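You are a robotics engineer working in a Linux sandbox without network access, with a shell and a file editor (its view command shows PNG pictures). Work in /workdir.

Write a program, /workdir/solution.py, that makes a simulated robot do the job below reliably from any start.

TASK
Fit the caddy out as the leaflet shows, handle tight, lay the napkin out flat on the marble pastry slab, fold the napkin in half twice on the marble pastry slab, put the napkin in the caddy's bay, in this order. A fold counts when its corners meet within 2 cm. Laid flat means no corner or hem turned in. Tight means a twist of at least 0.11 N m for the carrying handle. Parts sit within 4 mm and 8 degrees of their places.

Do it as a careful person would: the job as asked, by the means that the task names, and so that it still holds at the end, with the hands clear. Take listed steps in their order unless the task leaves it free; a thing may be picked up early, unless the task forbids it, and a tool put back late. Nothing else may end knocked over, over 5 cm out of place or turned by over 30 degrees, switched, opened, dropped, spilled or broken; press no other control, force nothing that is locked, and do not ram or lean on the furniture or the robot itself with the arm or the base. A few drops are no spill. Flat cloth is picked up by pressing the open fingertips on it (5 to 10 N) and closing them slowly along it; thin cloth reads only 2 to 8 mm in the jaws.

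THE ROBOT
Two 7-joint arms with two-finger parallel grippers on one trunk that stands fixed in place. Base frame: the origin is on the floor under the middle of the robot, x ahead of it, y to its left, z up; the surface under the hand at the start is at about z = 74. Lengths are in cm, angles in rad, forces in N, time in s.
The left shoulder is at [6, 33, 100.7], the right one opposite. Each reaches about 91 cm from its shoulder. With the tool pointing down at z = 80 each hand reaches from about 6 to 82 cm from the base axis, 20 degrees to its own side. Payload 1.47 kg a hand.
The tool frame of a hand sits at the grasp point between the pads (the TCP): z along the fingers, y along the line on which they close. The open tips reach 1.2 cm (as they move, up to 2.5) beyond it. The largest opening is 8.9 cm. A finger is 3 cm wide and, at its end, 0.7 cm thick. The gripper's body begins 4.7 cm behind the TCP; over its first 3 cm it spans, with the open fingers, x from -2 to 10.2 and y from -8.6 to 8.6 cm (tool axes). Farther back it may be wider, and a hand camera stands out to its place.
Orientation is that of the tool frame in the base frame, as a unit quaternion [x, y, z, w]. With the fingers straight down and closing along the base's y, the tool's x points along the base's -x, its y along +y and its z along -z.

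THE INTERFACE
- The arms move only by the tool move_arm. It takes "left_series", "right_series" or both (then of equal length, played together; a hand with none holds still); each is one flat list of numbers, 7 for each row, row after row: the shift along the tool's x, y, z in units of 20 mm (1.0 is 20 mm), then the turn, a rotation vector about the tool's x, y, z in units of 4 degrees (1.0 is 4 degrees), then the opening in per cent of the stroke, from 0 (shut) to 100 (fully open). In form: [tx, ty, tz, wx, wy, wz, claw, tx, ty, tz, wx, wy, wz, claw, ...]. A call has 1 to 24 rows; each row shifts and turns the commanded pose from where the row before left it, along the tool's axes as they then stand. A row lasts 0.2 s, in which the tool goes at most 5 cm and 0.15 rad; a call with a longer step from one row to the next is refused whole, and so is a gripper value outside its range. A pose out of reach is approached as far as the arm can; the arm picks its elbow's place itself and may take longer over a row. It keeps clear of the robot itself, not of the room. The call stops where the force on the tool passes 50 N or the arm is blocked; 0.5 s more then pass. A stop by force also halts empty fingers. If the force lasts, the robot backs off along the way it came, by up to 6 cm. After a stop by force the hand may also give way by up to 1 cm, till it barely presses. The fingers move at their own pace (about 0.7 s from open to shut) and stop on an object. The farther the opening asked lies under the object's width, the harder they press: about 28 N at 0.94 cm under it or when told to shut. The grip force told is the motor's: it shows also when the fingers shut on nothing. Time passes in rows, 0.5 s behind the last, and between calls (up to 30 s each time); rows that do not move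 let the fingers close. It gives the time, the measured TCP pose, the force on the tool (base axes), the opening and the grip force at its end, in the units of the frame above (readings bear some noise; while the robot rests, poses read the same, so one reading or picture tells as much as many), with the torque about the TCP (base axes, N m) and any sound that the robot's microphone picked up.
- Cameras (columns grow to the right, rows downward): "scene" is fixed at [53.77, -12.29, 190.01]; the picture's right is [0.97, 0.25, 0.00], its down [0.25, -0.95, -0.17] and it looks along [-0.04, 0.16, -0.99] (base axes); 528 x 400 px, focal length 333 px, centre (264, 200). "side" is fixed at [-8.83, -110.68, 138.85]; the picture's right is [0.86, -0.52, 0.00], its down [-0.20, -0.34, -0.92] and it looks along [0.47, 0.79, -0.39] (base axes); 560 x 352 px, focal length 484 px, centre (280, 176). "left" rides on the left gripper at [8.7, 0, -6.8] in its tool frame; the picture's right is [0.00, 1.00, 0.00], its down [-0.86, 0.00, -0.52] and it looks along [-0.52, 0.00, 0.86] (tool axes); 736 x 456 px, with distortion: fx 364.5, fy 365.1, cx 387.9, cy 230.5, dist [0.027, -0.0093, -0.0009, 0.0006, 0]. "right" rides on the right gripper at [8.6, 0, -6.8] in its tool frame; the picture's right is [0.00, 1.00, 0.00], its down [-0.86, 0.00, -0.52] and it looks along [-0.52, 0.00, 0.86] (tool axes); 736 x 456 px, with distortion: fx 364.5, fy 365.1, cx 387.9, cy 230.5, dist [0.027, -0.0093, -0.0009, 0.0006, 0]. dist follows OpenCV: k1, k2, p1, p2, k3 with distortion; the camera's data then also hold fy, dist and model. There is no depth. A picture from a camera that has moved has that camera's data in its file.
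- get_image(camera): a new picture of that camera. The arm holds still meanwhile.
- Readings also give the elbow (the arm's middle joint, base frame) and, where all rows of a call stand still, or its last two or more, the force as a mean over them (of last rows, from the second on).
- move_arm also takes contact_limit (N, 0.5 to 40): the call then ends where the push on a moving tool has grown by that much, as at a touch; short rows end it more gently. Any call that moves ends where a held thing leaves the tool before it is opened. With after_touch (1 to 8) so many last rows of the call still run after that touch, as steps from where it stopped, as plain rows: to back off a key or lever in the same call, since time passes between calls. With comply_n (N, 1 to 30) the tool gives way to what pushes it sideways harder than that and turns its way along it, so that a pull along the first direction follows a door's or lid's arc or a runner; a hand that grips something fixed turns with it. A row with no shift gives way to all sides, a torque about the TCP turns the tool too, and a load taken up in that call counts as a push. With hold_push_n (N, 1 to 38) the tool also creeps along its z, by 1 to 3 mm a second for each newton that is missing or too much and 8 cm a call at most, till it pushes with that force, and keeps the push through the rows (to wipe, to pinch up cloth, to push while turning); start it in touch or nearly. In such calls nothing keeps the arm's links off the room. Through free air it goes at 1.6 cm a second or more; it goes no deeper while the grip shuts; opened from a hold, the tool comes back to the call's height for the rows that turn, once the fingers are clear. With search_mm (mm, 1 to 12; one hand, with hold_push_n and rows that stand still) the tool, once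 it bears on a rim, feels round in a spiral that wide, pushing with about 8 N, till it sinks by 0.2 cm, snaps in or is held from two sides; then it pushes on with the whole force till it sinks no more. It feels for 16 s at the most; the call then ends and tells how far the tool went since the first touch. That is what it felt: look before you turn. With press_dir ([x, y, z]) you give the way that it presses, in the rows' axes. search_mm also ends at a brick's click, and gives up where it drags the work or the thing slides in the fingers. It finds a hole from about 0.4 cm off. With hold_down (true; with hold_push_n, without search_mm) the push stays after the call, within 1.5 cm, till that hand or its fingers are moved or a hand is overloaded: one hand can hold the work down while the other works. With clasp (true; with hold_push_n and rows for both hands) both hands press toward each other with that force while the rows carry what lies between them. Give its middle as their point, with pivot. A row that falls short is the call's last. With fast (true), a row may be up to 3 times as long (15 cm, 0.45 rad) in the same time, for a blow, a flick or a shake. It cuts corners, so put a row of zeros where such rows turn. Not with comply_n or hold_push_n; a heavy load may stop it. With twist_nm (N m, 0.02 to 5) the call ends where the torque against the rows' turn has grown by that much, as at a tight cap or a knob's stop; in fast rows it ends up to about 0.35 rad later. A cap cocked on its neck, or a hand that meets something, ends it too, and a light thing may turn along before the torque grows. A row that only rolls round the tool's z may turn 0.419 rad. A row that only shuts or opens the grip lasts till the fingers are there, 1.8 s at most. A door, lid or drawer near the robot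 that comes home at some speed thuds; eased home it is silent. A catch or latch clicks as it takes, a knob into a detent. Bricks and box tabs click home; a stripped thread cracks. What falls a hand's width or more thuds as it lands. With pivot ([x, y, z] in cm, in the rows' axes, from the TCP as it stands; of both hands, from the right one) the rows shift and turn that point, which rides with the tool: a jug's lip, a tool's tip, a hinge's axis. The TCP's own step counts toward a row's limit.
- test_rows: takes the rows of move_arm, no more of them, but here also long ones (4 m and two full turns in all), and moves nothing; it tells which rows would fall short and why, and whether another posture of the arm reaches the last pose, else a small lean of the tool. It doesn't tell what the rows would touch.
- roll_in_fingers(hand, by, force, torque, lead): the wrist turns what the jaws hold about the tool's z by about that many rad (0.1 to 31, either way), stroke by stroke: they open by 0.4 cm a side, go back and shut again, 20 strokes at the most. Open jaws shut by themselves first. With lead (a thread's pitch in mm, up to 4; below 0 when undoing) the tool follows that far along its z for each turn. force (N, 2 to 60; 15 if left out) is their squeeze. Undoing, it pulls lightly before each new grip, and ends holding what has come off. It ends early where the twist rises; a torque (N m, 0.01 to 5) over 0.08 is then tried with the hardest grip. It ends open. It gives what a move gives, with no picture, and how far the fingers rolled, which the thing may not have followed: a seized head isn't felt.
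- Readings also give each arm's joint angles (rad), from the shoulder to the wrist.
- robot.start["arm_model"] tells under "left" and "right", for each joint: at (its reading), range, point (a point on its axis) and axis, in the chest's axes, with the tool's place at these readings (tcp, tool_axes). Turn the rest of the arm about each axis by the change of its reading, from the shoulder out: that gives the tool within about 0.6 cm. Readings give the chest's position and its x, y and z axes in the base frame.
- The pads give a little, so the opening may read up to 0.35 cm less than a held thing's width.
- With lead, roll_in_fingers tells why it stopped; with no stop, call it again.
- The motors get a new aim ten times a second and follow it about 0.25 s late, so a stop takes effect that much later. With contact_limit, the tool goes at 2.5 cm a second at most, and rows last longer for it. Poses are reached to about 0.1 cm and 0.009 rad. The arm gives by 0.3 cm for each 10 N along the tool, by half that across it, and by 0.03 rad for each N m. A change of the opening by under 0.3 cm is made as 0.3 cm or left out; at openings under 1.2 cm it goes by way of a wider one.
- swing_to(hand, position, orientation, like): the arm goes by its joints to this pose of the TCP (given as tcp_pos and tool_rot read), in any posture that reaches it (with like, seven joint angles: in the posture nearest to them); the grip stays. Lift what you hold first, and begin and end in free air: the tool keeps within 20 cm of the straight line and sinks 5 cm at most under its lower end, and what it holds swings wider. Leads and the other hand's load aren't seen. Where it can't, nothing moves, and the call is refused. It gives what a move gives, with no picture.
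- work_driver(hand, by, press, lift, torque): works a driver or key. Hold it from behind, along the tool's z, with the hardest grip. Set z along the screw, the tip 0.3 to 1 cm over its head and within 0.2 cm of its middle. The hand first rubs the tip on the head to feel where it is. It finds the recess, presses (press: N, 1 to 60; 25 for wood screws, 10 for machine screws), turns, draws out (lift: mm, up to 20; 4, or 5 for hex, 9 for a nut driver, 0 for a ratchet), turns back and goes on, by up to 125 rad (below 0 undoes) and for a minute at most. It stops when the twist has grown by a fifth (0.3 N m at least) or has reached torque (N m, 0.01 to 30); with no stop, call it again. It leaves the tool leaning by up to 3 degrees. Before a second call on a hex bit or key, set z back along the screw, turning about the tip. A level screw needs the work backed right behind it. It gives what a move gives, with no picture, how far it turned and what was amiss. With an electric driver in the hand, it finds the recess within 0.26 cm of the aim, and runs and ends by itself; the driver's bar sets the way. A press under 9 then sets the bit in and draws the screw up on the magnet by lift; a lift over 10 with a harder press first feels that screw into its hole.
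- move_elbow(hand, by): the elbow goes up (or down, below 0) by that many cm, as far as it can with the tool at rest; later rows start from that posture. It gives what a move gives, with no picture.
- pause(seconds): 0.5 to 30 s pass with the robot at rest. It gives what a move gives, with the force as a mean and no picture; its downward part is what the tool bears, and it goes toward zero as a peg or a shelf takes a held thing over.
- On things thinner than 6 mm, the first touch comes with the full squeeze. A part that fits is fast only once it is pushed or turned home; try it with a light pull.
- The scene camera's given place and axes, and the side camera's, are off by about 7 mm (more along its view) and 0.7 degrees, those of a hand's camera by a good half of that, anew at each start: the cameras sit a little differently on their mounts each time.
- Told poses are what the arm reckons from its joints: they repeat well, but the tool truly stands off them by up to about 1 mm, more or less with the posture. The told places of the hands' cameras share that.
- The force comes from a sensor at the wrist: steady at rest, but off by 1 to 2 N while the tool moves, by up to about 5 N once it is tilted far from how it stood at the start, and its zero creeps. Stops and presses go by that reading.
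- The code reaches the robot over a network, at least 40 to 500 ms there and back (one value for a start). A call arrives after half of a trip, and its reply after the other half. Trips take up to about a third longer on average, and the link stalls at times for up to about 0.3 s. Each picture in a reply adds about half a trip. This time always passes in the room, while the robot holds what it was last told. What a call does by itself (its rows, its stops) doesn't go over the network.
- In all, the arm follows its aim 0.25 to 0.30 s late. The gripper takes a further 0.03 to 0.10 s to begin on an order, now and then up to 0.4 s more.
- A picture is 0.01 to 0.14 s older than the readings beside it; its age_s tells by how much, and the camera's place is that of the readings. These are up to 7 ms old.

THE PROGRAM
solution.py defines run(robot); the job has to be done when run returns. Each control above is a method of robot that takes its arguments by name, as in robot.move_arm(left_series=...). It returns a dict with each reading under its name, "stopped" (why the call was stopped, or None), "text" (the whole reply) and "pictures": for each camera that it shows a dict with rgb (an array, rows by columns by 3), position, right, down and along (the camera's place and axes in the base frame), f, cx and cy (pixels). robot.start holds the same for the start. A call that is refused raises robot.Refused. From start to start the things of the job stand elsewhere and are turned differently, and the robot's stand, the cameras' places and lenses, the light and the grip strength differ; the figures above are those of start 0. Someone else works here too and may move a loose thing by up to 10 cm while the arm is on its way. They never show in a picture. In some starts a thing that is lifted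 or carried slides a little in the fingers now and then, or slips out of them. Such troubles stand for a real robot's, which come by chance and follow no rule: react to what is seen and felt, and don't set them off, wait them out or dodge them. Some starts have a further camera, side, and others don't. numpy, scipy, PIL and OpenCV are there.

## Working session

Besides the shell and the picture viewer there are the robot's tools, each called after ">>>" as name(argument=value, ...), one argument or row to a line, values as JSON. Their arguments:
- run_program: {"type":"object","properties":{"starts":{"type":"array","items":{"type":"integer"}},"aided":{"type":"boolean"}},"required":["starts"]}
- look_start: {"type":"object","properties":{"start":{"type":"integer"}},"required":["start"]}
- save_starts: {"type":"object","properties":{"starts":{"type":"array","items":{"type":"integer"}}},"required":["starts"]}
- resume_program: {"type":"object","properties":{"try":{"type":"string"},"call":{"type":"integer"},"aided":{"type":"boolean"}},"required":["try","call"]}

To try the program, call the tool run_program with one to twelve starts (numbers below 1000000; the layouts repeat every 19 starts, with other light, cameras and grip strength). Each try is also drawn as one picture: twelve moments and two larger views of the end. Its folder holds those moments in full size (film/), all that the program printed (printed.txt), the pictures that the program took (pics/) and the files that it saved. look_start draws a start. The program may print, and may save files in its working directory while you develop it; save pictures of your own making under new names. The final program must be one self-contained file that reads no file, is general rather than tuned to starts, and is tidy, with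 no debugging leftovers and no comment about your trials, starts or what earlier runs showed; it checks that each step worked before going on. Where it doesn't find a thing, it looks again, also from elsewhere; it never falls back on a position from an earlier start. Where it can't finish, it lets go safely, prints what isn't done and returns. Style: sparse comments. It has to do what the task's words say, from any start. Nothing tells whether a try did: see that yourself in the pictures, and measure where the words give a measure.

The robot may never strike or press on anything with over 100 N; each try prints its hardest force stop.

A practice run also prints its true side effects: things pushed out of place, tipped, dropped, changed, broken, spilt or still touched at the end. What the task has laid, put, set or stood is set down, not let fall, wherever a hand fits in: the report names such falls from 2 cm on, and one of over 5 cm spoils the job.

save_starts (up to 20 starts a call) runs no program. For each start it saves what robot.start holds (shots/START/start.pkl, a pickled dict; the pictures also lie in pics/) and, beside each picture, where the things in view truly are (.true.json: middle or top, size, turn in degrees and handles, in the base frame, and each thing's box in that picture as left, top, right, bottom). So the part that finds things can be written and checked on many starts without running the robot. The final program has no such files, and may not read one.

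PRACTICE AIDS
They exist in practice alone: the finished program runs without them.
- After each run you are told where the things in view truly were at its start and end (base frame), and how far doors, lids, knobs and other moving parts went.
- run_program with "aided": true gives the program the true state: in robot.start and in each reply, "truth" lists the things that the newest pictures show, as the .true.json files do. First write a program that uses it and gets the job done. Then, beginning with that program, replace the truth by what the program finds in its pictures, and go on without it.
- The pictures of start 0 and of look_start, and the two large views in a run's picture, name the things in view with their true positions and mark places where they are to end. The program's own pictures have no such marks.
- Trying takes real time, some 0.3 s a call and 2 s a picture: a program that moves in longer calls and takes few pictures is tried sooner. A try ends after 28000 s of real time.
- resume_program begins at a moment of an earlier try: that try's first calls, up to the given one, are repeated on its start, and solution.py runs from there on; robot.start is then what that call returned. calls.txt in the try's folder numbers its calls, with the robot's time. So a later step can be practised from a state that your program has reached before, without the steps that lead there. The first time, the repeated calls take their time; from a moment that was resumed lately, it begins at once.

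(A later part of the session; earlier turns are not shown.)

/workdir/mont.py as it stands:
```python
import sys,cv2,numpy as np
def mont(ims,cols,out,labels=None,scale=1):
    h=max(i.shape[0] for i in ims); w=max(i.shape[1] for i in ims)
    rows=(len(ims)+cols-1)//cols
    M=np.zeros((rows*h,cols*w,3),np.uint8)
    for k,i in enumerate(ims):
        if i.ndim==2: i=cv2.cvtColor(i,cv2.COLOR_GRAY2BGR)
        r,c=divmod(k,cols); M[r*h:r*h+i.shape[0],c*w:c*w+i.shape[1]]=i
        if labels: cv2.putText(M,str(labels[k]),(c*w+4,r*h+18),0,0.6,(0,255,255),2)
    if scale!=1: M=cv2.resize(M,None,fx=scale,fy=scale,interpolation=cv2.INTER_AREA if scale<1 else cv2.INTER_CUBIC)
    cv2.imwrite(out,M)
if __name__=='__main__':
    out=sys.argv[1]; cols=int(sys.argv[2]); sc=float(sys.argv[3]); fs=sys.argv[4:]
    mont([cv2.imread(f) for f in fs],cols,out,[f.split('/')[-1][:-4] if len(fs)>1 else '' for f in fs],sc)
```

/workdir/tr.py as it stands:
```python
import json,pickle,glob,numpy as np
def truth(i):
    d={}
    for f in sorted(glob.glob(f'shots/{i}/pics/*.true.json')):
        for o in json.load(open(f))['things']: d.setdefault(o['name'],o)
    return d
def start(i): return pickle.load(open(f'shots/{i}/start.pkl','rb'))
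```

View /tmp/a.png

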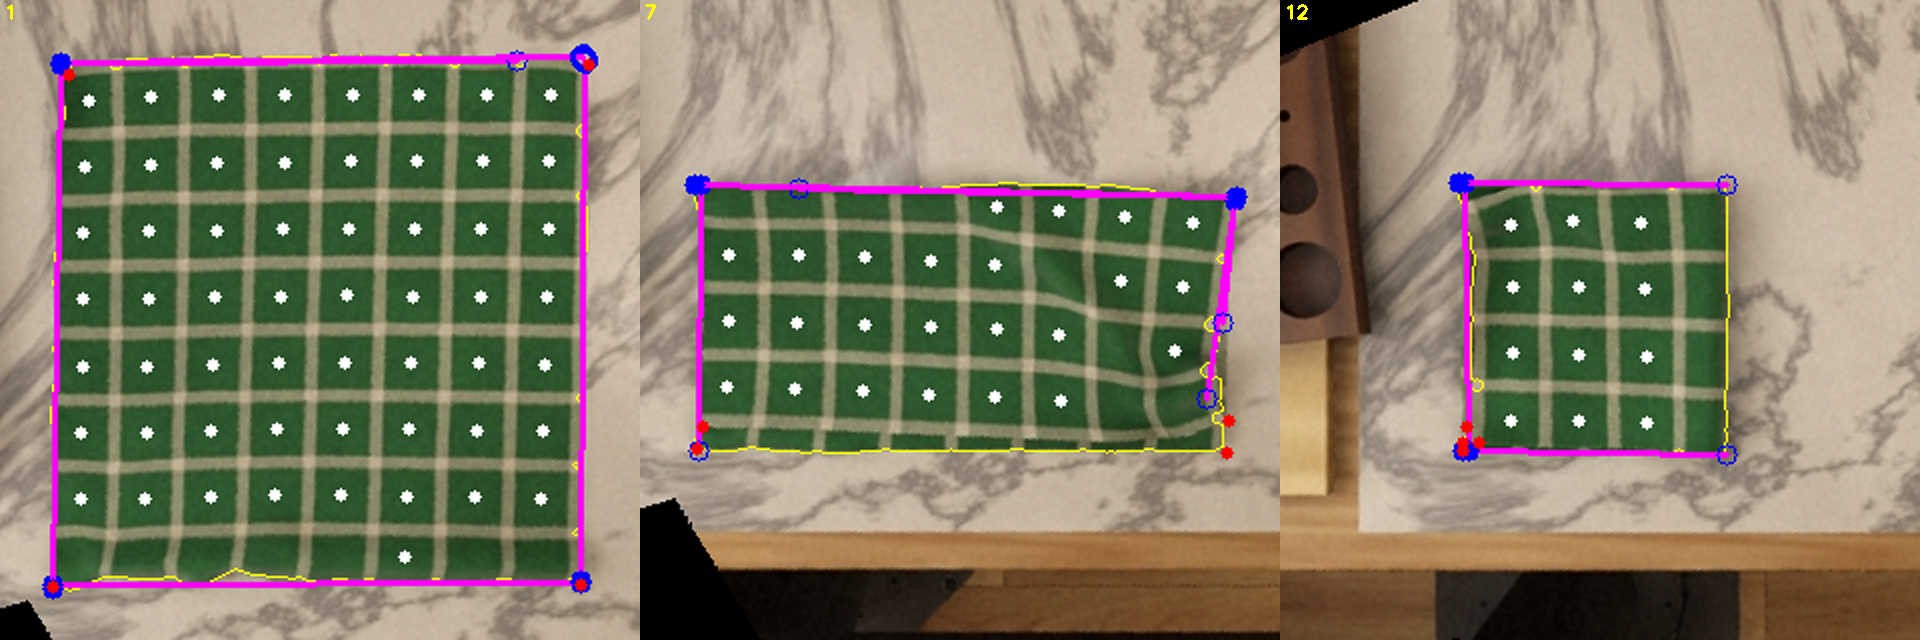

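```bash
cd /workdir
for d in runs/012_*; do echo "== $d"; grep -E "LAY|HALT|NO PLAN|  !|Error|Failed|Halted" $d/log.txt | sed -e 's/cpu.*//' | cut -c1-190 | awk '!s[substr($0,12,60)]++' | head -16; done 2>&1 | head -170
```

```text
== runs/012_start57
[54/91] LAY tip [57.66, -36.01] -60 0.0 ['right'] to [-17.73, -15.74] 225 
[103/263] LAY chord [39.26, -26.13] -211 30.59 ['right', 'left'] to [1.63, -12.33] 255 
[156/404] LAY part [44.03, -15.81] 104 24.35 ['right', 'left'] to [-0.33, 16.5] 90 
[204/493] LAY hem [38.24, -16.39] -174 28.79 ['right', 'left'] to [-16.5, -1.01] 180 
[252/600] LAY hem [47.2, -35.6] -92 27.39 ['right', 'left'] to [-4.99, -14.5] 270 
[265/610]   ! left hand out of reach, approached as far as the arm can: row 20 (row 20: the arm would meet the other arm; short by 3.3 cm and 0.017 rad)
[265/610] HALT a pose is out of reach
[274/623] LAY hem [47.04, -5.93] 88 28.55 ['right', 'left'] to [-4.01, 16.5] 90 
[331/740] LAY fold [44.74, -17.17] 88 29.07 ['left', 'right'] to [1.61, 9.0] 75 
[384/872] LAY fold [49.4, -16.67] 165 12.56 ['right', 'left'] to [-16.4, 7.0] 180 
[436/1044] LAY stow [32.83, -12.4] 185 12.96 ['right', 'left'] to [-7.56, 38.81] 187 
== runs/012_start58
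[58/88] LAY tip [74.24, -35.89] -23 0.0 ['right'] to [25.06, -10.39] 330 
[82/170] LAY tip [68.78, -25.31] 88 0.0 ['right'] to [-17.71, -16.75] 225 
[129/324] LAY chord [38.71, -30.67] -221 24.53 ['right', 'left'] to [-11.52, -1.51] 210 
[177/456] LAY chord [38.12, -25.17] -150 25.25 ['right', 'left'] to [-11.34, -1.82] 210 
[233/583] LAY part [39.28, -12.99] 109 17.04 ['right', 'left'] to [-18.51, 2.96] 180 
[271/695]   ! right hand out of reach, approached as far as the arm can: row 19 (row 19: the arm would meet the robot's body; short by 1.2 cm and 0.017 rad)
[271/695] HALT a pose is out of reach
[284/719] LAY chord [46.45, -28.64] -93 26.29 ['right', 'left'] to [3.72, -11.89] 255 
[296/732]   ! left hand out of reach, approached as far as the arm can: row 16 (row 16: the arm would meet the other arm; short by 4.1 cm and 0.017 rad)
[305/746] LAY chord [46.53, -28.76] -92 26.19 ['right', 'left'] to [3.77, -11.9] 255 
[324/770] LAY tip [33.71, -27.9] -142 0.0 ['right'] to [-17.71, -16.75] 225 
[348/826] LAY part [45.29, -28.99] -93 21.18 ['right', 'left'] to [-12.02, 0.0] 195 
    raise Failed("the napkin could not be laid flat")
<run_path>.Failed: the napkin could not be laid flat
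== runs/012_start59
[58/89] LAY tip [68.31, -18.88] 78 0.0 ['right'] to [-14.75, -17.72] 225 
[106/303] LAY chord [34.09, -27.83] -212 22.88 ['right', 'left'] to [-1.79, -10.94] 240 
[153/433]   ! left hand out of reach, approached as far as the arm can: row 5 (row 5: the arm would meet the other arm; short by 1.2 cm and 0.0 rad)
[153/433] HALT a pose is out of reach
    raise Halted("a pose is out of reach")
<run_path>.Halted: a pose is out of reach
== runs/012_start60
[50/90] LAY tip [77.83, -34.19] -17 0.0 ['right'] to [16.7, -16.76] 315 
[88/216] LAY part [44.34, -24.95] -179 10.75 ['right', 'left'] to [-15.35, 4.1] 195 
[134/326] LAY part [48.78, -16.77] 105 22.26 ['right', 'left'] to [-18.49, 3.4] 180 
[176/421] LAY part [35.52, -27.61] 178 24.91 ['right', 'left'] to [-18.5, -2.01] 180 
[221/502] LAY hem [35.55, -30.88] 180 27.02 ['right', 'left'] to [-17.5, 1.03] 180 
[264/583] LAY hem [35.85, -28.16] 178 28.54 ['right', 'left'] to [-17.5, 1.03] 180 
[310/681] LAY hem [35.75, -28.34] 178 28.95 ['right', 'left'] to [-17.5, 1.03] 180 
[350/768] LAY hem [35.83, -28.66] 178 29.0 ['right', 'left'] to [-17.5, 1.03] 180 
[391/859] LAY part [36.02, -25.92] 177 24.37 ['right', 'left'] to [-13.61, -2.48] 195 
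    raise Failed("the napkin could not be laid flat")
<run_path>.Failed: the napkin could not be laid flat
== runs/012_start61
[49/85] LAY tip [76.88, -30.83] 63 0.0 ['right'] to [16.76, -16.7] 315 
[91/254] LAY chord [59.62, -35.55] -135 34.11 ['right', 'left'] to [-11.12, -3.66] 210 
[140/377] LAY chord [41.61, -33.2] -154 32.48 ['right', 'left'] to [-8.04, -7.32] 225 
[178/493]   ! left hand out of reach, approached as far as the arm can: row 1 (row 1: the arm would meet the other arm; short by 0.6 cm and 0.0 rad)
[178/493] HALT a pose is out of reach
    raise Halted("a pose is out of reach")
<run_path>.Halted: a pose is out of reach
== runs/012_start64
[59/87] LAY tip [66.06, -14.67] 96 0.0 ['right'] to [-17.74, -15.73] 225 
[106/285] LAY chord [39.36, -30.82] -221 25.65 ['right', 'left'] to [-13.69, -5.78] 180 
[156/423] LAY chord [46.09, -29.1] -37 32.92 ['left', 'right'] to [13.68, -2.15] 0 
[182/483]   ! right hand out of reach, approached as far as the arm can: row 9 (row 9: joint 6, 7 at its end (1 is at the shoulder); short by 1.9 cm and 0.035 rad)
[182/483] HALT a pose is out of reach
[202/533] LAY chord [37.66, -28.04] -214 30.59 ['right', 'left'] to [-14.33, 1.63] 195 
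    raise Halted("a pose is out of reach")
<run_path>.Halted: a pose is out of reach
== runs/012_start65
[52/88] LAY tip [70.76, -33.21] -125 0.0 ['right'] to [-6.41, -17.05] 240 
[92/240] LAY part [59.37, -19.16] 11 18.68 ['left', 'right'] to [1.16, 18.5] 90 
[124/329]   ! right hand out of reach, approached as far as the arm can: row 8 (row 8: the arm is stretched; short by 1.0 cm and 0.0 rad)
[136/347] LAY part [54.81, -30.66] -101 23.61 ['right', 'left'] to [-3.35, -13.31] 255 
[147/356]   ! left hand out of reach, approached as far as the arm can: row 18 (row 18: the arm would meet the other arm; short by 4.1 cm and 0.035 rad)
[147/356] HALT a pose is out of reach
[156/368] LAY part [45.89, -18.73] 162 19.45 ['right', 'left'] to [-8.78, 18.5] 90 
[200/471] LAY part [37.21, -16.57] -171 21.58 ['right', 'left'] to [-17.5, 3.7] 180 
[249/582] LAY chord [37.46, -22.89] -181 26.88 ['right', 'left'] to [-19.68, -5.17] 180 
[301/722] LAY chord [56.7, -26.43] -197 28.95 ['right', 'left'] to [-15.68, -4.14] 180 
[351/927] LAY chord [64.59, -28.18] -184 26.83 ['right', 'left'] to [-11.68, -5.2] 180 
[361/941] LAY chord [64.65, -28.02] -184 26.71 ['right', 'left'] to [-6.25, -10.73] 240 
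    raise Failed("the napkin could not be laid flat")
<run_path>.Failed: the napkin could not be laid flat
== runs/012_start66
[56/94] LAY tip [75.04, -30.01] -31 0.0 ['right'] to [16.72, -17.74] 315 
[100/235] LAY chord [50.27, -36.34] -121 26.24 ['right', 'left'] to [0.72, -15.9] 255 
[113/249]   ! left hand out of reach, approached as far as the arm can: row 17 (row 17: the arm would meet the other arm; short by 0.9 cm and 0.017 rad)
[113/249] HALT a pose is out of reach
[122/264] LAY chord [50.36, -36.4] -121 25.87 ['right', 'left'] to [-6.63, -10.51] 240 
[145/294] LAY chord [49.99, -33.05] -131 30.55 ['right', 'left'] to [-1.36, -15.34] 255 
[199/419] LAY tip [39.83, -9.71] 108 0.0 ['right'] to [-17.05, -16.41] 210 
[248/549] LAY chord [34.31, -30.78] -223 26.41 ['right', 'left'] to [-6.39, -10.64] 240 
    raise Halted("a pose is out of reach")
<run_path>.Halted: a pose is out of reach
== runs/012_start69
[49/77] LAY tip [73.22, -22.28] -17 0.0 ['right'] to [15.71, 16.75] 45 
[71/149] LAY tip [74.13, -22.81] -12 0.0 ['right'] to [15.71, 16.75] 45 
[92/201] LAY tip [74.66, -23.07] -16 0.0 ['right'] to [15.71, 16.75] 45 
[113/243] LAY tip [56.96, -30.03] -60 0.0 ['right'] to [-17.71, -13.75] 225 
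[143/347]   ! right hand out of reach, approached as far as the arm can: row 4 (row 4: the arm would meet the robot's body; short by 0.3 cm and 0.0 rad)
[144/349] HALT a pose is out of reach
[150/361] LAY chord [40.44, -18.73] -50 34.38 ['right', 'left'] to [8.43, -12.68] 270 
[162/377]   ! left hand out of reach, approached as far as the arm can: row 18 (row 18: the arm would meet the other arm; short by 2.9 cm and 0.105 rad)
[171/394] LAY chord [40.49, -18.77] -50 34.6 ['right', 'left'] to [7.79, -12.61] 285 
[192/421] LAY chord [40.61, -18.71] -50 34.31 ['right', 'left'] to [8.47, -12.68] 270 
[211/452] LAY chord [42.06, -12.32] -248 25.06 ['right', 'left'] to [-11.39, -1.73] 210 
[258/576] LAY chord [32.49, -17.55] -144 25.87 ['right', 'left'] to [-9.95, 3.89] 195 
    raise Failed("the napkin could not be laid flat")
<run_path>.Failed: the napkin could not be laid flat
== runs/012_start71
[60/96] LAY tip [65.06, -14.52] 60 0.0 ['right'] to [25.03, -12.45] 330 
[104/245] LAY chord [57.42, -25.27] -100 25.98 ['right', 'left'] to [2.83, -14.94] 255 
[117/258]   ! left hand out of reach, approached as far as the arm can: row 17 (row 17: the arm would meet the other arm; short by 0.4 cm and 0.0 rad)
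[117/258] HALT a pose is out of reach
[127/272] LAY chord [55.85, -23.93] -104 29.43 ['right', 'left'] to [9.87, -17.69] 270 
    raise Halted("a pose is out of reach")
<run_path>.Halted: a pose is out of reach
== runs/012_start72
[49/79] LAY tip [66.01, -39.08] -147 0.0 ['right'] to [-17.72, -16.75] 225 
[87/268] LAY chord [42.87, -33.03] -204 20.55 ['right', 'left'] to [-1.74, -13.52] 240 
[140/432] LAY part [47.83, -24.67] -180 11.75 ['right', 'left'] to [-20.51, 9.61] 180 
[190/547] LAY part [38.56, -15.94] -176 14.4 ['right', 'left'] to [-17.51, 5.28] 180 
[237/657] LAY tip [42.33, -11.5] 141 0.0 ['right'] to [-17.72, -16.75] 225 
[280/761] LAY part [43.95, -32.16] 155 20.38 ['right', 'left'] to [-20.5, 5.29] 180 
[327/893] LAY part [38.8, -20.72] -178 16.78 ['right', 'left'] to [-17.5, 4.1] 180 
[388/1084] LAY chord [55.28, -24.67] -69 30.44 ['right', 'left'] to [-3.77, -14.09] 255 
[398/1095]   ! left hand out of reach, approached as far as the arm can: row 16 (row 16: the arm would meet the other arm; short by 2.9 cm and 0.0 rad)
[398/1095] HALT a pose is out of reach
[405/1110] LAY chord [41.89, -19.35] -184 21.54 ['right', 'left'] to [-2.17, -13.27] 240 
    raise Failed("the napkin could not be laid flat")
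<run_path>.Failed: the napkin could not be laid flat
== runs/012_start73
[59/94] LAY tip [65.13, -26.37] 93 0.0 ['right'] to [-16.44, -17.03] 240 
[110/303] LAY chord [31.93, -35.75] -210 27.21 ['right', 'left'] to [3.24, -11.77] 255 
[148/433]   ! left hand out of reach, approached as far as the arm can: row 20 (row 20: the arm would meet the other arm; short by 1.3 cm and 0.017 rad)
[152/449] HALT a pose is out of reach
    raise Halted("a pose is out of reach")
<run_path>.Halted: a pose is out of reach
```

```bash
cd /workdir && python c10.py 012 9 57 58 60 65 72 69 2>&1 | tail -3
```

```text
(no output)
```

View /tmp/a.png

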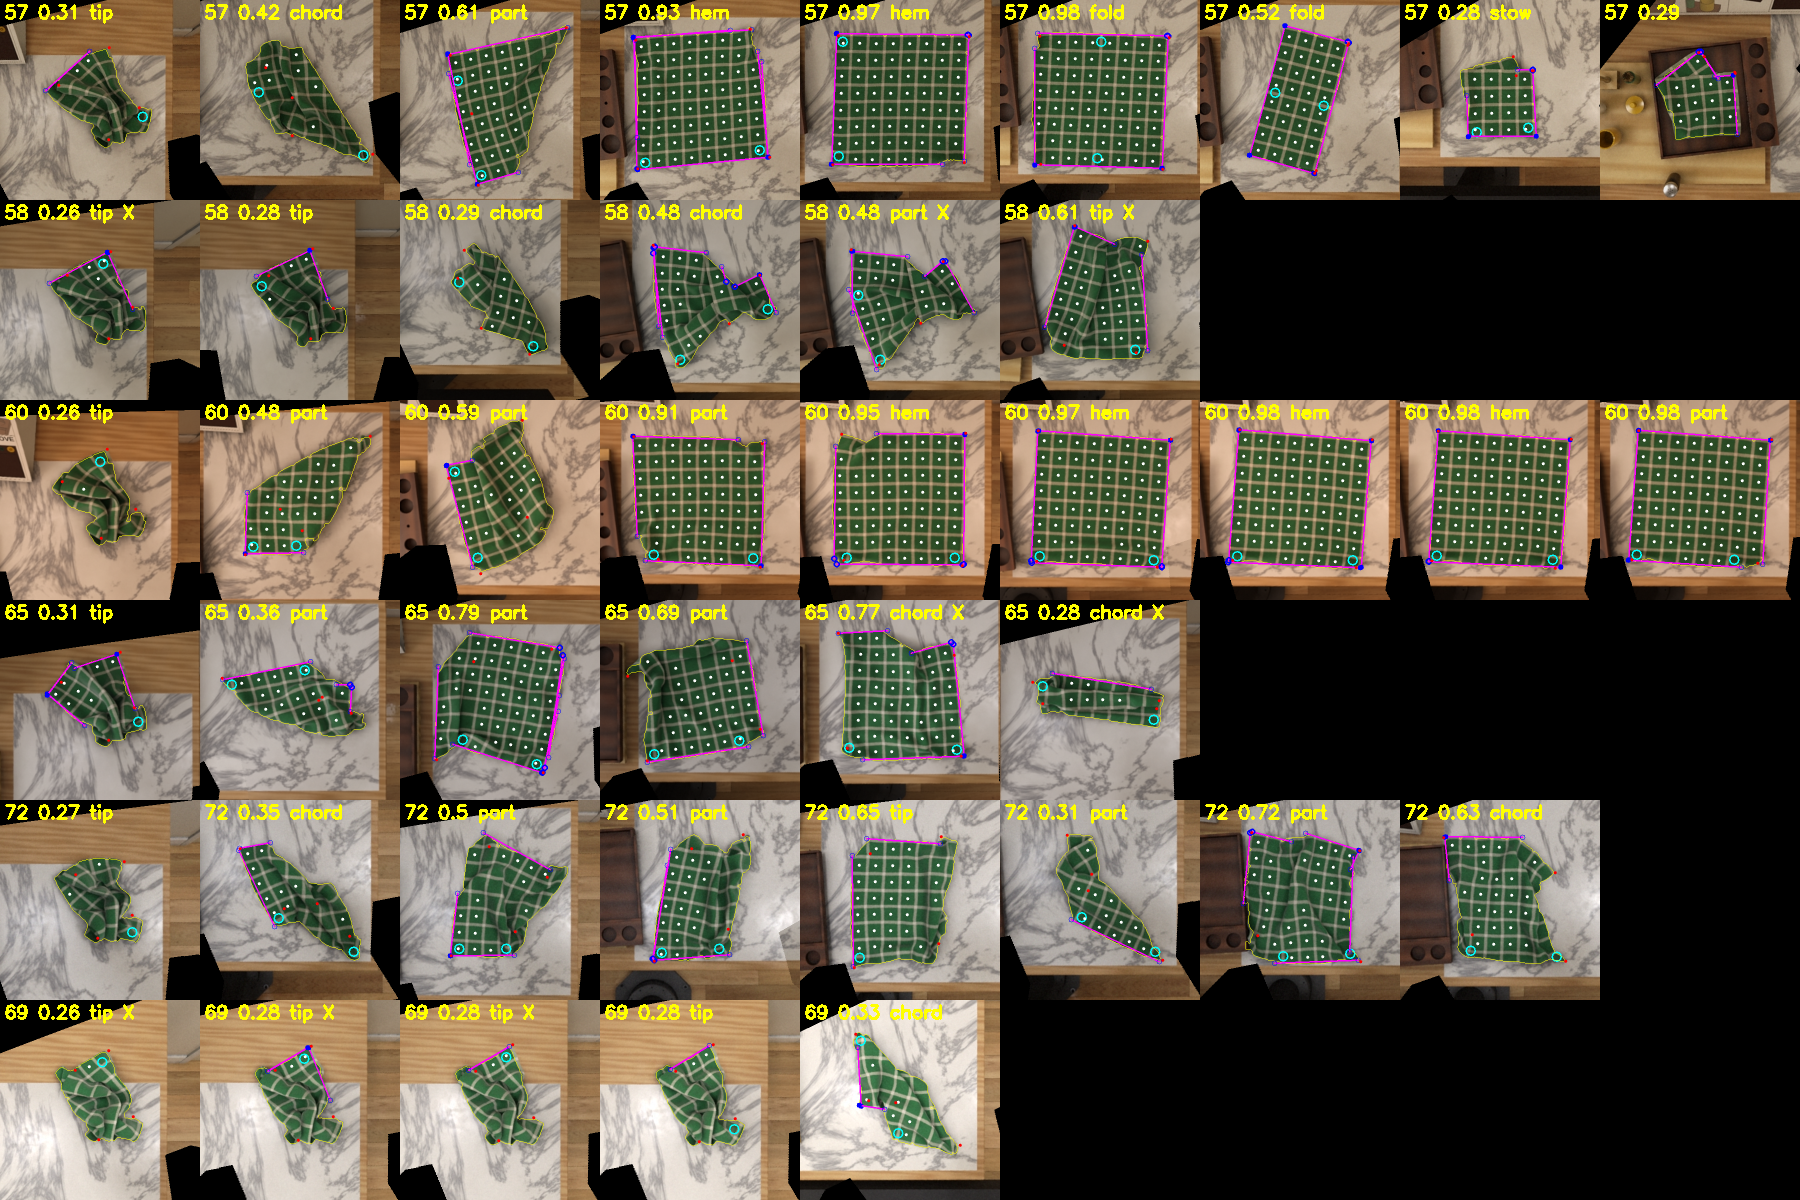

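```bash
cd /workdir && for d in runs/012_*; do echo "== $d"; grep -E "LAY|pinch|hang|laid" $d/log.txt | sed -e 's/cpu.*//' -e 's/^\[[0-9/]*\] //' | awk '/^LAY/{printf "\n%s %s %s %s |", $2,$3,$4,$5; next}{printf " %s", $0}' | cut -c1-230 | grep -E "^tip|^part|^hem" ; done; cat c9.py t6.py fake.py
```

```text
== runs/012_start57
tip [57.66, -36.01] -60 | pinch right [0.17, -0.06, 0.17] 0.24 [-0.29, -0.5, 7.07] hang [0.2] laid [0.2] [0.01]
part [44.03, -15.81] 104 | pinch right [0.12, 0.04, 0.09] 0.2 [0.11, -1.3, 7.41] left [0.12, -0.11, 0.14] 0.16 [0.14, 1.58, 7.01] hang [0.2, 0.16] laid [0.2, 0.16] [0.12, 0.24]
hem [38.24, -16.39] -174 | pinch right [0.18, -0.04, 0.1] 0.2 [-0.35, -0.21, 7.08] left [0.13, 0.03, 0.22] 0.24 [0.84, 0.48, 7.21] hang [0.2, 0.24] laid [0.2, 0.24] [0.0, 0.01]
hem [47.2, -35.6] -92 |
hem [47.04, -5.93] 88 | pinch right [0.16, 0.07, 0.11] 0.2 [0.25, -1.07, 7.14] left [0.11, -0.08, 0.08] 0.84 [-0.43, 0.03, 7.05] hang [0.2, 0.16] laid [0.2, 0.16] [0.01, 0.12]
== runs/012_start58
tip [74.24, -35.89] -23 | pinch right [0.26, 0.0, 0.16] 0.0 [0.33, 0.17, 6.92]
tip [68.78, -25.31] 88 | pinch right [0.23, 0.04, 0.35] 0.61 [1.05, 0.2, 7.17] hang [0.24] laid [0.24] [0.09]
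part [39.28, -12.99] 109 | pinch right [0.03, 0.18, 0.02] 0.2 [0.45, -0.39, 6.79] left [0.18, -0.15, 0.04] 0.51 [0.07, 0.77, 7.02] hang [0.2, 0.2]
tip [33.71, -27.9] -142 | pinch right [0.18, 0.05, 0.07] 0.0 [-0.03, 0.98, 7.45]
part [45.29, -28.99] -93 |     raise Failed("the napkin could not be laid flat") <run_path>.Failed: the napkin could not be laid flat
== runs/012_start59
tip [68.31, -18.88] 78 | pinch right [0.17, 0.13, 0.22] 0.51 [0.21, -0.24, 7.09] hang [0.29] laid [0.29] [0.09]
== runs/012_start60
tip [77.83, -34.19] -17 | pinch right [0.26, -0.14, 0.23] 0.13 [-0.79, -0.95, 7.03] hang [0.08] laid [0.13] [0.0]
part [44.34, -24.95] -179 | pinch right [0.06, 0.11, 0.52] 0.19 [-1.72, -0.72, 7.39] left [0.3, -0.37, 0.63] 0.19 [1.21, 0.07, 7.23] hang [0.19, 0.19] laid [0.19, 0.19] [0.36, 0.36]
part [48.78, -16.77] 105 | pinch right [0.19, 0.12, 0.45] 0.19 [-0.73, -0.99, 7.52] left [0.34, -0.13, 0.66] 0.24 [-0.11, -1.49, 7.1] hang [0.19, 0.24] laid [0.19, 0.24] [0.23, 0.36]
part [35.52, -27.61] 178 | pinch right [0.26, -0.0, 0.16] 1.15 [1.11, 0.03, 7.27] left [0.17, -0.02, 0.2] 1.15 [1.32, -0.19, 7.29] hang [1.04, 1.12] laid [1.09, 1.09] [0.0, 0.01]
hem [35.55, -30.88] 180 | pinch right [0.31, -0.1, 0.1] 0.19 [0.61, 0.09, 7.39] left [0.24, -0.14, 0.21] 1.12 [0.94, 0.18, 7.28] hang [0.19, 1.15] laid [0.19, 1.12] [0.0, 0.01]
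hem [35.85, -28.16] 178 | pinch right [0.15, -0.12, 0.11] 0.19 [1.11, 0.21, 7.06] left [0.28, -0.18, 0.23] 1.2 [0.65, -0.57, 7.03] hang [0.19, 1.2] laid [0.19, 1.2] [0.0, 0.0]
hem [35.75, -28.34] 178 | pinch right [0.25, -0.06, 0.1] 0.19 [0.69, 0.37, 7.4] left [0.23, -0.22, 0.22] 1.15 [1.08, 0.38, 7.29] hang [0.19, 1.12] laid [0.19, 1.15] [0.0, 0.0]
hem [35.83, -28.66] 178 | pinch right [0.23, -0.09, 0.17] 1.04 [0.77, -0.02, 7.21] left [0.35, -0.13, 0.2] 1.09 [1.26, -0.13, 7.22] hang [1.04, 1.04] laid [0.19, 1.09] [0.0, 0.0]
part [36.02, -25.92] 177 | pinch right [0.22, 0.01, 0.1] 0.51 [-0.72, 0.68, 7.16] left [0.26, -0.29, 0.37] 1.04 [1.17, -0.02, 7.11] hang [0.19, 0.99] laid [0.19, 1.04] [0.0, 0.12]     raise Failed("the napkin could not be laid fla
== runs/012_start61
tip [76.88, -30.83] 63 | pinch right [-0.02, 0.02, 0.26] 0.84 [-1.12, -0.12, 7.18] hang [0.24] laid [0.24] [0.09]
== runs/012_start64
tip [66.06, -14.67] 96 | pinch right [0.28, 0.09, 0.25] 0.65 [0.74, -0.1, 7.1] hang [0.24] laid [0.24] [0.08]
== runs/012_start65
tip [70.76, -33.21] -125 | pinch right [0.2, 0.04, 0.4] 0.86 [-0.13, 0.04, 7.3] hang [0.35] laid [0.31] [0.09]
part [59.37, -19.16] 11 | pinch left [0.08, -0.15, 0.17] 0.2 [-1.68, -0.04, 7.12] right [0.14, 0.03, 0.13] 0.2 [-0.28, 0.01, 6.91] hang [0.2, 0.2] laid [0.2, 0.2] [0.51, 0.45]
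part [54.81, -30.66] -101 |
part [45.89, -18.73] 162 | pinch right [0.17, -0.03, 0.07] 0.2 [0.16, -0.56, 7.17] left [-0.02, -0.16, 0.1] 0.23 [-0.3, -0.57, 7.14] hang [0.2, 0.23] laid [0.2, 0.27] [0.41, 0.32]
part [37.21, -16.57] -171 | pinch right [0.13, 0.07, 0.07] 0.23 [0.8, 0.78, 7.19] left [0.14, -0.03, 0.14] 0.2 [-0.83, 0.54, 7.13] hang [0.23, 0.2] laid [0.23, 0.2] [0.51, 0.45]
== runs/012_start66
tip [75.04, -30.01] -31 | pinch right [0.22, 0.01, 0.08] 0.12 [-0.35, -0.71, 6.92] hang [0.12] laid [0.12] [0.0]
tip [39.83, -9.71] 108 | pinch right [0.14, 0.15, 0.32] 0.36 [-0.21, -0.46, 7.17] hang [0.24] laid [0.24] [0.0]
== runs/012_start69
tip [73.22, -22.28] -17 | pinch right [0.25, -0.03, 0.12] 0.0 [-0.93, -0.41, 7.02]
tip [74.13, -22.81] -12 | pinch right [0.29, 0.04, 0.12] 0.0 [-0.59, -0.21, 6.89]
tip [74.66, -23.07] -16 | pinch right [0.18, 0.01, 0.11] 0.0 [-0.55, -0.31, 6.88]
tip [56.96, -30.03] -60 | pinch right [0.16, -0.03, 0.33] 0.21 [-1.37, -0.36, 7.39] hang [0.21] laid [0.21] [0.0]
== runs/012_start71
tip [65.06, -14.52] 60 | pinch right [0.21, 0.08, 0.13] 0.23 [0.64, 0.26, 7.02] hang [0.23] laid [0.23] [0.0]
== runs/012_start72
tip [66.01, -39.08] -147 | pinch right [0.22, -0.04, 0.31] 0.25 [-0.16, 0.67, 6.87] hang [0.25] laid [0.21] [0.0]
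part [47.83, -24.67] -180 | pinch right [0.15, 0.03, 0.66] 0.25 [0.3, 0.09, 7.78] left [0.15, -0.14, 0.45] 0.21 [0.51, 0.46, 7.02] hang [0.25, 0.21] laid [0.25, 0.21] [0.36, 0.12]
part [38.56, -15.94] -176 | pinch right [0.11, -0.0, 0.59] 0.21 [0.44, -0.04, 7.61] left [0.06, -0.01, 0.13] 0.21 [0.64, 0.38, 7.13] hang [0.15, 0.21] laid [0.15, 0.21] [0.24, 0.01]
tip [42.33, -11.5] 141 | pinch right [0.14, 0.13, 0.3] 0.21 [-0.54, -0.59, 7.25] hang [0.21] laid [0.21] [0.0]
part [43.95, -32.16] 155 | pinch right [0.29, -0.12, 0.49] 0.65 [-1.34, 0.22, 7.46] left [0.2, -0.17, 0.14] 0.91 [0.51, 0.36, 6.92] hang [0.25, 0.25] laid [0.25, 0.25] [0.0, 0.01]
part [38.8, -20.72] -178 | pinch right [0.11, 0.09, 0.18] 0.21 [-0.18, 0.23, 7.12] left [0.07, -0.01, 0.16] 0.76 [1.09, 0.66, 7.11] hang [0.21, 0.21] laid [0.21, 0.21] [0.12, 0.01]
== runs/012_start73
tip [65.13, -26.37] 93 | pinch right [0.25, 0.04, 0.26] 0.72 [0.26, 0.53, 7.12] hang [0.21] laid [0.21] [0.01]
from t6 import *
import lv,re,cv2
from mont import mont
ims=[];lab=[]
for s,i in [(s,i) for s in (0,2,3,9) for i in range(5)]+[(10,2),(11,2),(13,2),(13,3)]:
    txt=open(f'runs/007_start{s}/log.txt').read(); k=int(re.findall(r'LOOK (\d+)',txt)[i])
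    nap=world(s); v=lv.load(f'runs/007_start{s}/view_{k:03d}_right.pkl',ns)
    c=Cloth([v],v.truth['napkin']['centre'],74.2,nap.slab); t=time.time()
    ops=list(ways_to_spread(c)); plan=nap.choose(ops,nap.on_slab)[1:]
    P=lambda xy:tuple(int(round(t)) for t in c.grid.cell(xy)[::-1])
    if plan:
        lay,goal,st=plan
        for p in lay.frame.world(lay.points): cv2.circle(c.rgb,P(p),8,(0,255,255),2)
        cv2.polylines(c.rgb,[np.array([P(p) for p in goal.world(lay.outline)])],True,(255,128,0),2)
        for p in goal.world(lay.points): cv2.circle(c.rgb,P(p),8,(255,128,0),2)
    ims.append(cv2.resize(lv.draw_cloth(c,v,crop=32,tips=False),None,fx=0.58,fy=0.58,interpolation=cv2.INTER_AREA)); lab.append(f'{s} {plan and lay.kind} {time.time()-t:.0f}s')
    print(s,i,[(round(w,1),l.kind) for w,l in sorted(ops,key=lambda o:-o[0])][:6])
mont(ims,6,'/tmp/a.png',lab)
"""dry run of flat -> fold -> fold -> stow for layouts"""
import sys,os,time; from tr import *; from fake import Fake
src=open('solution.py').read(); os.chdir('/tmp'); ns={}; exec(compile(src,'solution.py','exec'),ns); globals().update(ns); os.chdir('/workdir')
def world(i):
    T=truth(i); rob=Fake(start(i)); rig=Rig(rob); room=Room(rig); ns['LOG']=open(os.devnull,'w'); slab=Rect(T['marble pastry slab']['top'],0,SLAB); c=T['table caddy']
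    L=T.get('caddy leaflet',dict(centre=np.array(c['centre'][:2])+(30,8),yaw=-90))
    for level in range(1,5): room.add(f"leaflet {level}", Rect(L['centre'], np.radians(L['yaw']+90), (LEAFLET[0] * (1.25 - level / 4), LEAFLET[1])), 74+ LEAFLET_HEIGHT * level / 4, 0.3)
    rig.move([{h:rig.parked(h) for h in HANDS}])
    f=Fitter.__new__(Fitter); f.rig,f.room,f.slab,f.hand,f.places,f.seated,f.top=rig,room,slab,'left',{},set(SHAPES),76.8; f.note_caddy(Rect(c['centre'],np.radians(c['yaw']),CADDY))
    return Napkin(rig,room,slab,f.caddy)
if __name__=='__main__':
  for i in map(int,sys.argv[1:]):
    nap=world(i); slab=nap.slab; out=[]; t0=time.time()
    def do(options,goals):
        plan=nap.choose(options,goals)[1:]
        if not plan: out.append('NONE'); return None
        lay,goal,st=plan; nap.draw(*plan)
        m=min(nap.room.margins(h,np.array([s[h][0] for s in st[1]+st[2]]),np.array([s[h][1] for s in st[1]+st[2]]),finger_shape(0)).min() for h in st[0])
        out.append('%s %d>%d m%.1f l%.2f'%(lay.kind,np.degrees(wrap(lay.frame.angle)),np.degrees(wrap(goal.angle)),m,max(norm(split(st[0][h][1])[0]) for h in st[0])))
        return Rect(goal.world(lay.outline.mean(0)),goal.angle,np.ptp(lay.outline,axis=0))
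    c=slab.centre+(-3,3); q=Rect(c,0.1,(33,33)).corners(); hs=[Hem(a,b) for a,b in zip(q,np.roll(q,-1,0))]
    sh=do([(0,by_hem(h)) for h in hs],nap.on_slab)
    if sh: sh=do([(0,by_middle(sh,k)) for k in range(4)],nap.on_slab)
    wish=None
    if sh: sh=do([(0,by_middle(sh,k)) for k in (1,3)],lambda l:nap.on_slab(l,nap.stowing))
    if sh: sh=do([(0,by_spine(sh,0))],nap.in_bay)
    print(i,'caddy',round(np.degrees(nap.caddy.angle)),'wish',wish and round(np.degrees(wrap(wish))),' | '.join(out),'cpu%.1f'%(time.time()-t0),flush=True)
"""Kinematics-only stand-in for the robot, to catch plain bugs; pictures come from a callback."""
import numpy as np, pickle
from scipy.spatial.transform import Rotation as R
class Fake:
    class Refused(Exception): pass
    def __init__(s,start):
        s.start=start; s.st={k:v for k,v in start.items() if k!='pictures'}; s.t=0
    def out(s): return dict(s.st,stopped=None,text='',time_s=s.t)
    def move_arm(s,**k):
        for h in ('left','right'):
            if h+'_series' in k:
                rows=np.reshape(k[h+'_series'],(-1,7)); assert 1<=len(rows)<=24
                p=np.array(s.st[h+'_tcp_pos'],float); r=R.from_quat(s.st[h+'_tool_rot'])
                for w in rows:
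                    assert np.linalg.norm(w[:3])*2<=5 and np.radians(np.linalg.norm(w[3:6])*4)<=0.15,w
                    p=p+r.apply(w[:3]*2); r=r*R.from_rotvec(np.radians(w[3:6]*4))
                s.st[h+'_tcp_pos']=p; s.st[h+'_tool_rot']=r.as_quat(); s.st[h+'_gripper_width']=max(rows[-1,6]*0.089,getattr(s,'thick',0.2))
                x=r.as_matrix()[:,0]; sh=np.array([6,33 if h=='left' else -33]); a=np.arctan2(x[1],x[0])-np.arctan2(p[1]-sh[1],p[0]-sh[0])
                s.st[h+'_joint angles']=[0]*6+[(a+np.pi)%(2*np.pi)-np.pi]
        s.t+=0.2*len(rows)+0.8; return s.out()
    def pause(s,seconds): s.t+=seconds; return s.out()
    def roll_in_fingers(s,**k): return dict(s.out(),text='tight')
    def get_image(s,camera): return dict(pictures={camera:s.start['pictures'][camera]})
```

```bash
cd /workdir && cat src/exp8.py | head -40; grep -n "CADDY\|BAY" src/parts_see.py src/parts_do.py | head -30; grep -n "def note_caddy" -A22 src/parts_do.py; grep -n "class Fitter" -A30 src/parts_do.py
```

```text
def set_pinch(p):
    global PINCH, GATHER
    PINCH = p; GATHER = PINCH / 100 * STROKE / 2
V = {}
def let_go(self, station, goal):
    rig = self.rig
    def moved(ahead, up, grip):
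        return {hand: (position + at(ahead * ray(goal.angle), up - V["h"]), axes, grip) for hand, (position, axes) in station.items()}
    h = V['h']; o = V.get('open', 25)
    rig.move([moved(0, h, 0), moved(0, h, o) | {"rows": 3}, moved(V.get('on', 1.5), h + 4, o)], step=2)
    if V.get('press'):
        rig.move([moved(0, 4, 0) | {'rows': 3}])
        rig.move([moved(0, 0.0, 0)], step=0.6, contact_limit=2)
        rig.move([moved(0, 5, 0)])
Napkin.let_go = let_go
def run(robot):
    try:
        rig, room, slab, fitter = setup(robot)
        nap = Napkin(rig, room, slab, fitter.caddy); nap.centre = slab.centre
        for v in VARIANTS + [None]:
            cloth = nap.look()
            if V:
                room.view('right', last, 16, (22, 0))
            if v is None: break
            V.clear(); V.update(v); set_pinch(v.get('pinch', 45)); log(rig, 'VARIANT', v)
            BACKS[:] = [(v.get('back', 0), 0)]
            q = cloth.shape.corners(); hs = [Hem(a, b) for a, b in zip(q, np.roll(q, -1, 0))]
            hem = max(hs, key=lambda h: h.inward[0]); hem = Hem(*(hem.ends + (v['c'] - GATHER + 0.3) * hem.inward))
            lay = by_hem(hem); lay.end = v['h']
            goal = Rect(slab.centre + (-15, 0), np.pi)
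            nap.attempt([(0, lay)], lambda lay: [(0, goal)]); last = goal.centre
    except Exception:
        print(traceback.format_exc(), file=LOG, flush=True)
VARIANTS = [dict(c=1.7, h=4, open=45, on=3), dict(c=1.7, h=2, back=0.45, on=3.5), dict(c=0.4, h=2), dict(c=0.4, h=3.5, on=3), dict(c=1.0, h=2, pinch=25), dict(c=1.7, h=2, press=1), dict(c=1.7, h=3.5, back=0.6, on=4, open=45)]
src/parts_see.py:3:CADDY, CADDY_TOP = (26.0, 28.4), 2.8
src/parts_see.py:4:BAY, BAY_CENTRE, BAY_DEPTH = (24.4, 21.0), (0, -2.85), 1.2
src/parts_see.py:12:    corners = at(Rect((0, 0), 0, CADDY).corners(), 0)
src/parts_see.py:24:    fits = [fit_outline(views, guess, table + CADDY_TOP, lambda eye: caddy_edges(eye, holes),
src/parts_see.py:31:    grid = Grid((52, 10), (42, 62), 0.5, table + CADDY_TOP - 0.4)
src/parts_see.py:34:                                CADDY, 1.5)
src/parts_see.py:38:    caddy, share = fit_caddy(views, [Rect(rect.centre, angle, CADDY) for angle in angles], table, holes)
src/parts_do.py:11:LEVELS, BLOCK = np.array([0.0, 1.0, CADDY_TOP - BAY_DEPTH, CADDY_TOP]), 1.8
src/parts_do.py:26:        self.top, self.caddy = rig.table + CADDY_TOP, None
src/parts_do.py:45:        width, length = CADDY
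src/parts_do.py:54:        self.note_caddy(Rect(self.caddy.centre + shift[:2], self.caddy.angle, CADDY))
src/parts_do.py:99:            guesses = [Rect(old.centre + shift, old.angle, CADDY) for shift in lattice(steps, steps)]
src/parts_do.py:308:            foot = at(self.caddy.world(BAY_CENTRE), self.top - BAY_DEPTH)
43:    def note_caddy(self, caddy):
44-        self.caddy = caddy
45-        width, length = CADDY
46-        for name, centre, size in (("row", (0, HOLE_ROW), (width, 5.8)), ("end", (0, 0.4 - length / 2), (width, 0.8)),
47-                                   ("side", (width / 2 - 0.4, 0), (0.8, length)),
48-                                   ("other side", (0.4 - width / 2, 0), (0.8, length))):
49-            self.room.add("caddy " + name, Rect(caddy.world(centre), caddy.angle, size), self.top)
50-        for name in self.seated:
51-            self.note(name, self.seat(name))
52-
53-    def shift_caddy(self, shift):
54-        self.note_caddy(Rect(self.caddy.centre + shift[:2], self.caddy.angle, CADDY))
55-
56-    def note(self, name, place):
57-        shape, self.places[name] = SHAPES[name], place
58-        middle, lean = place.along(shape.height / 2), math.sin(place.tilt)
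59-        self.room.add(name, Rect(middle, bearing(place.axis), (shape.height * lean, 0)),
60-                      max(place.along(shape.height)[2], place.foot[2]) + shape.radius * lean, shape.radius)
61-
62-    def note_found(self, name, place):
63-        """Notes a loose part; an upright one stands on a surface of known height."""
64-        levels = self.rig.table + (np.array([BLOCK]) if name == "handle" else LEVELS)
65-        level = levels[np.argmin(abs(levels - place.foot[2]))]
21:class Fitter:
22-    """Puts the parts into the caddy with one hand, in the leaflet's order."""
23-
24-    def __init__(self, rig, room, slab, views):
25-        self.rig, self.room, self.slab, self.hand = rig, room, slab, "left"
26-        self.top, self.caddy = rig.table + CADDY_TOP, None
27-        self.places, self.hints, self.seated = {}, {}, set()
28-        self.load, self.tight = None, False
29-        self.find_caddy([view for view in views if view.hand])
30-
31-    def free_holes(self):
32-        return [name for name in HOLES if name not in self.seated]
33-
34-    def seat(self, name):
35-        if name == "lid":
36-            return Place(self.seat("mustard pot").along(SHAPES["mustard pot"].height - DEPTHS[name]))
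37-        return Place(at(self.caddy.world((HOLES[name][0], HOLE_ROW)), self.top - DEPTHS[name]))
38-
39-    def in_seat(self, name, place):
40-        offset = place.foot - self.seat(name).foot
41-        return norm(offset[:2]) < 0.4 and abs(offset[2]) < (0.7 if name == "handle" else 0.3) and place.tilt < 0.1
42-
43-    def note_caddy(self, caddy):
44-        self.caddy = caddy
45-        width, length = CADDY
46-        for name, centre, size in (("row", (0, HOLE_ROW), (width, 5.8)), ("end", (0, 0.4 - length / 2), (width, 0.8)),
47-                                   ("side", (width / 2 - 0.4, 0), (0.8, length)),
48-                                   ("other side", (0.4 - width / 2, 0), (0.8, length))):
49-            self.room.add("caddy " + name, Rect(caddy.world(centre), caddy.angle, size), self.top)
50-        for name in self.seated:
51-            self.note(name, self.seat(name))
```

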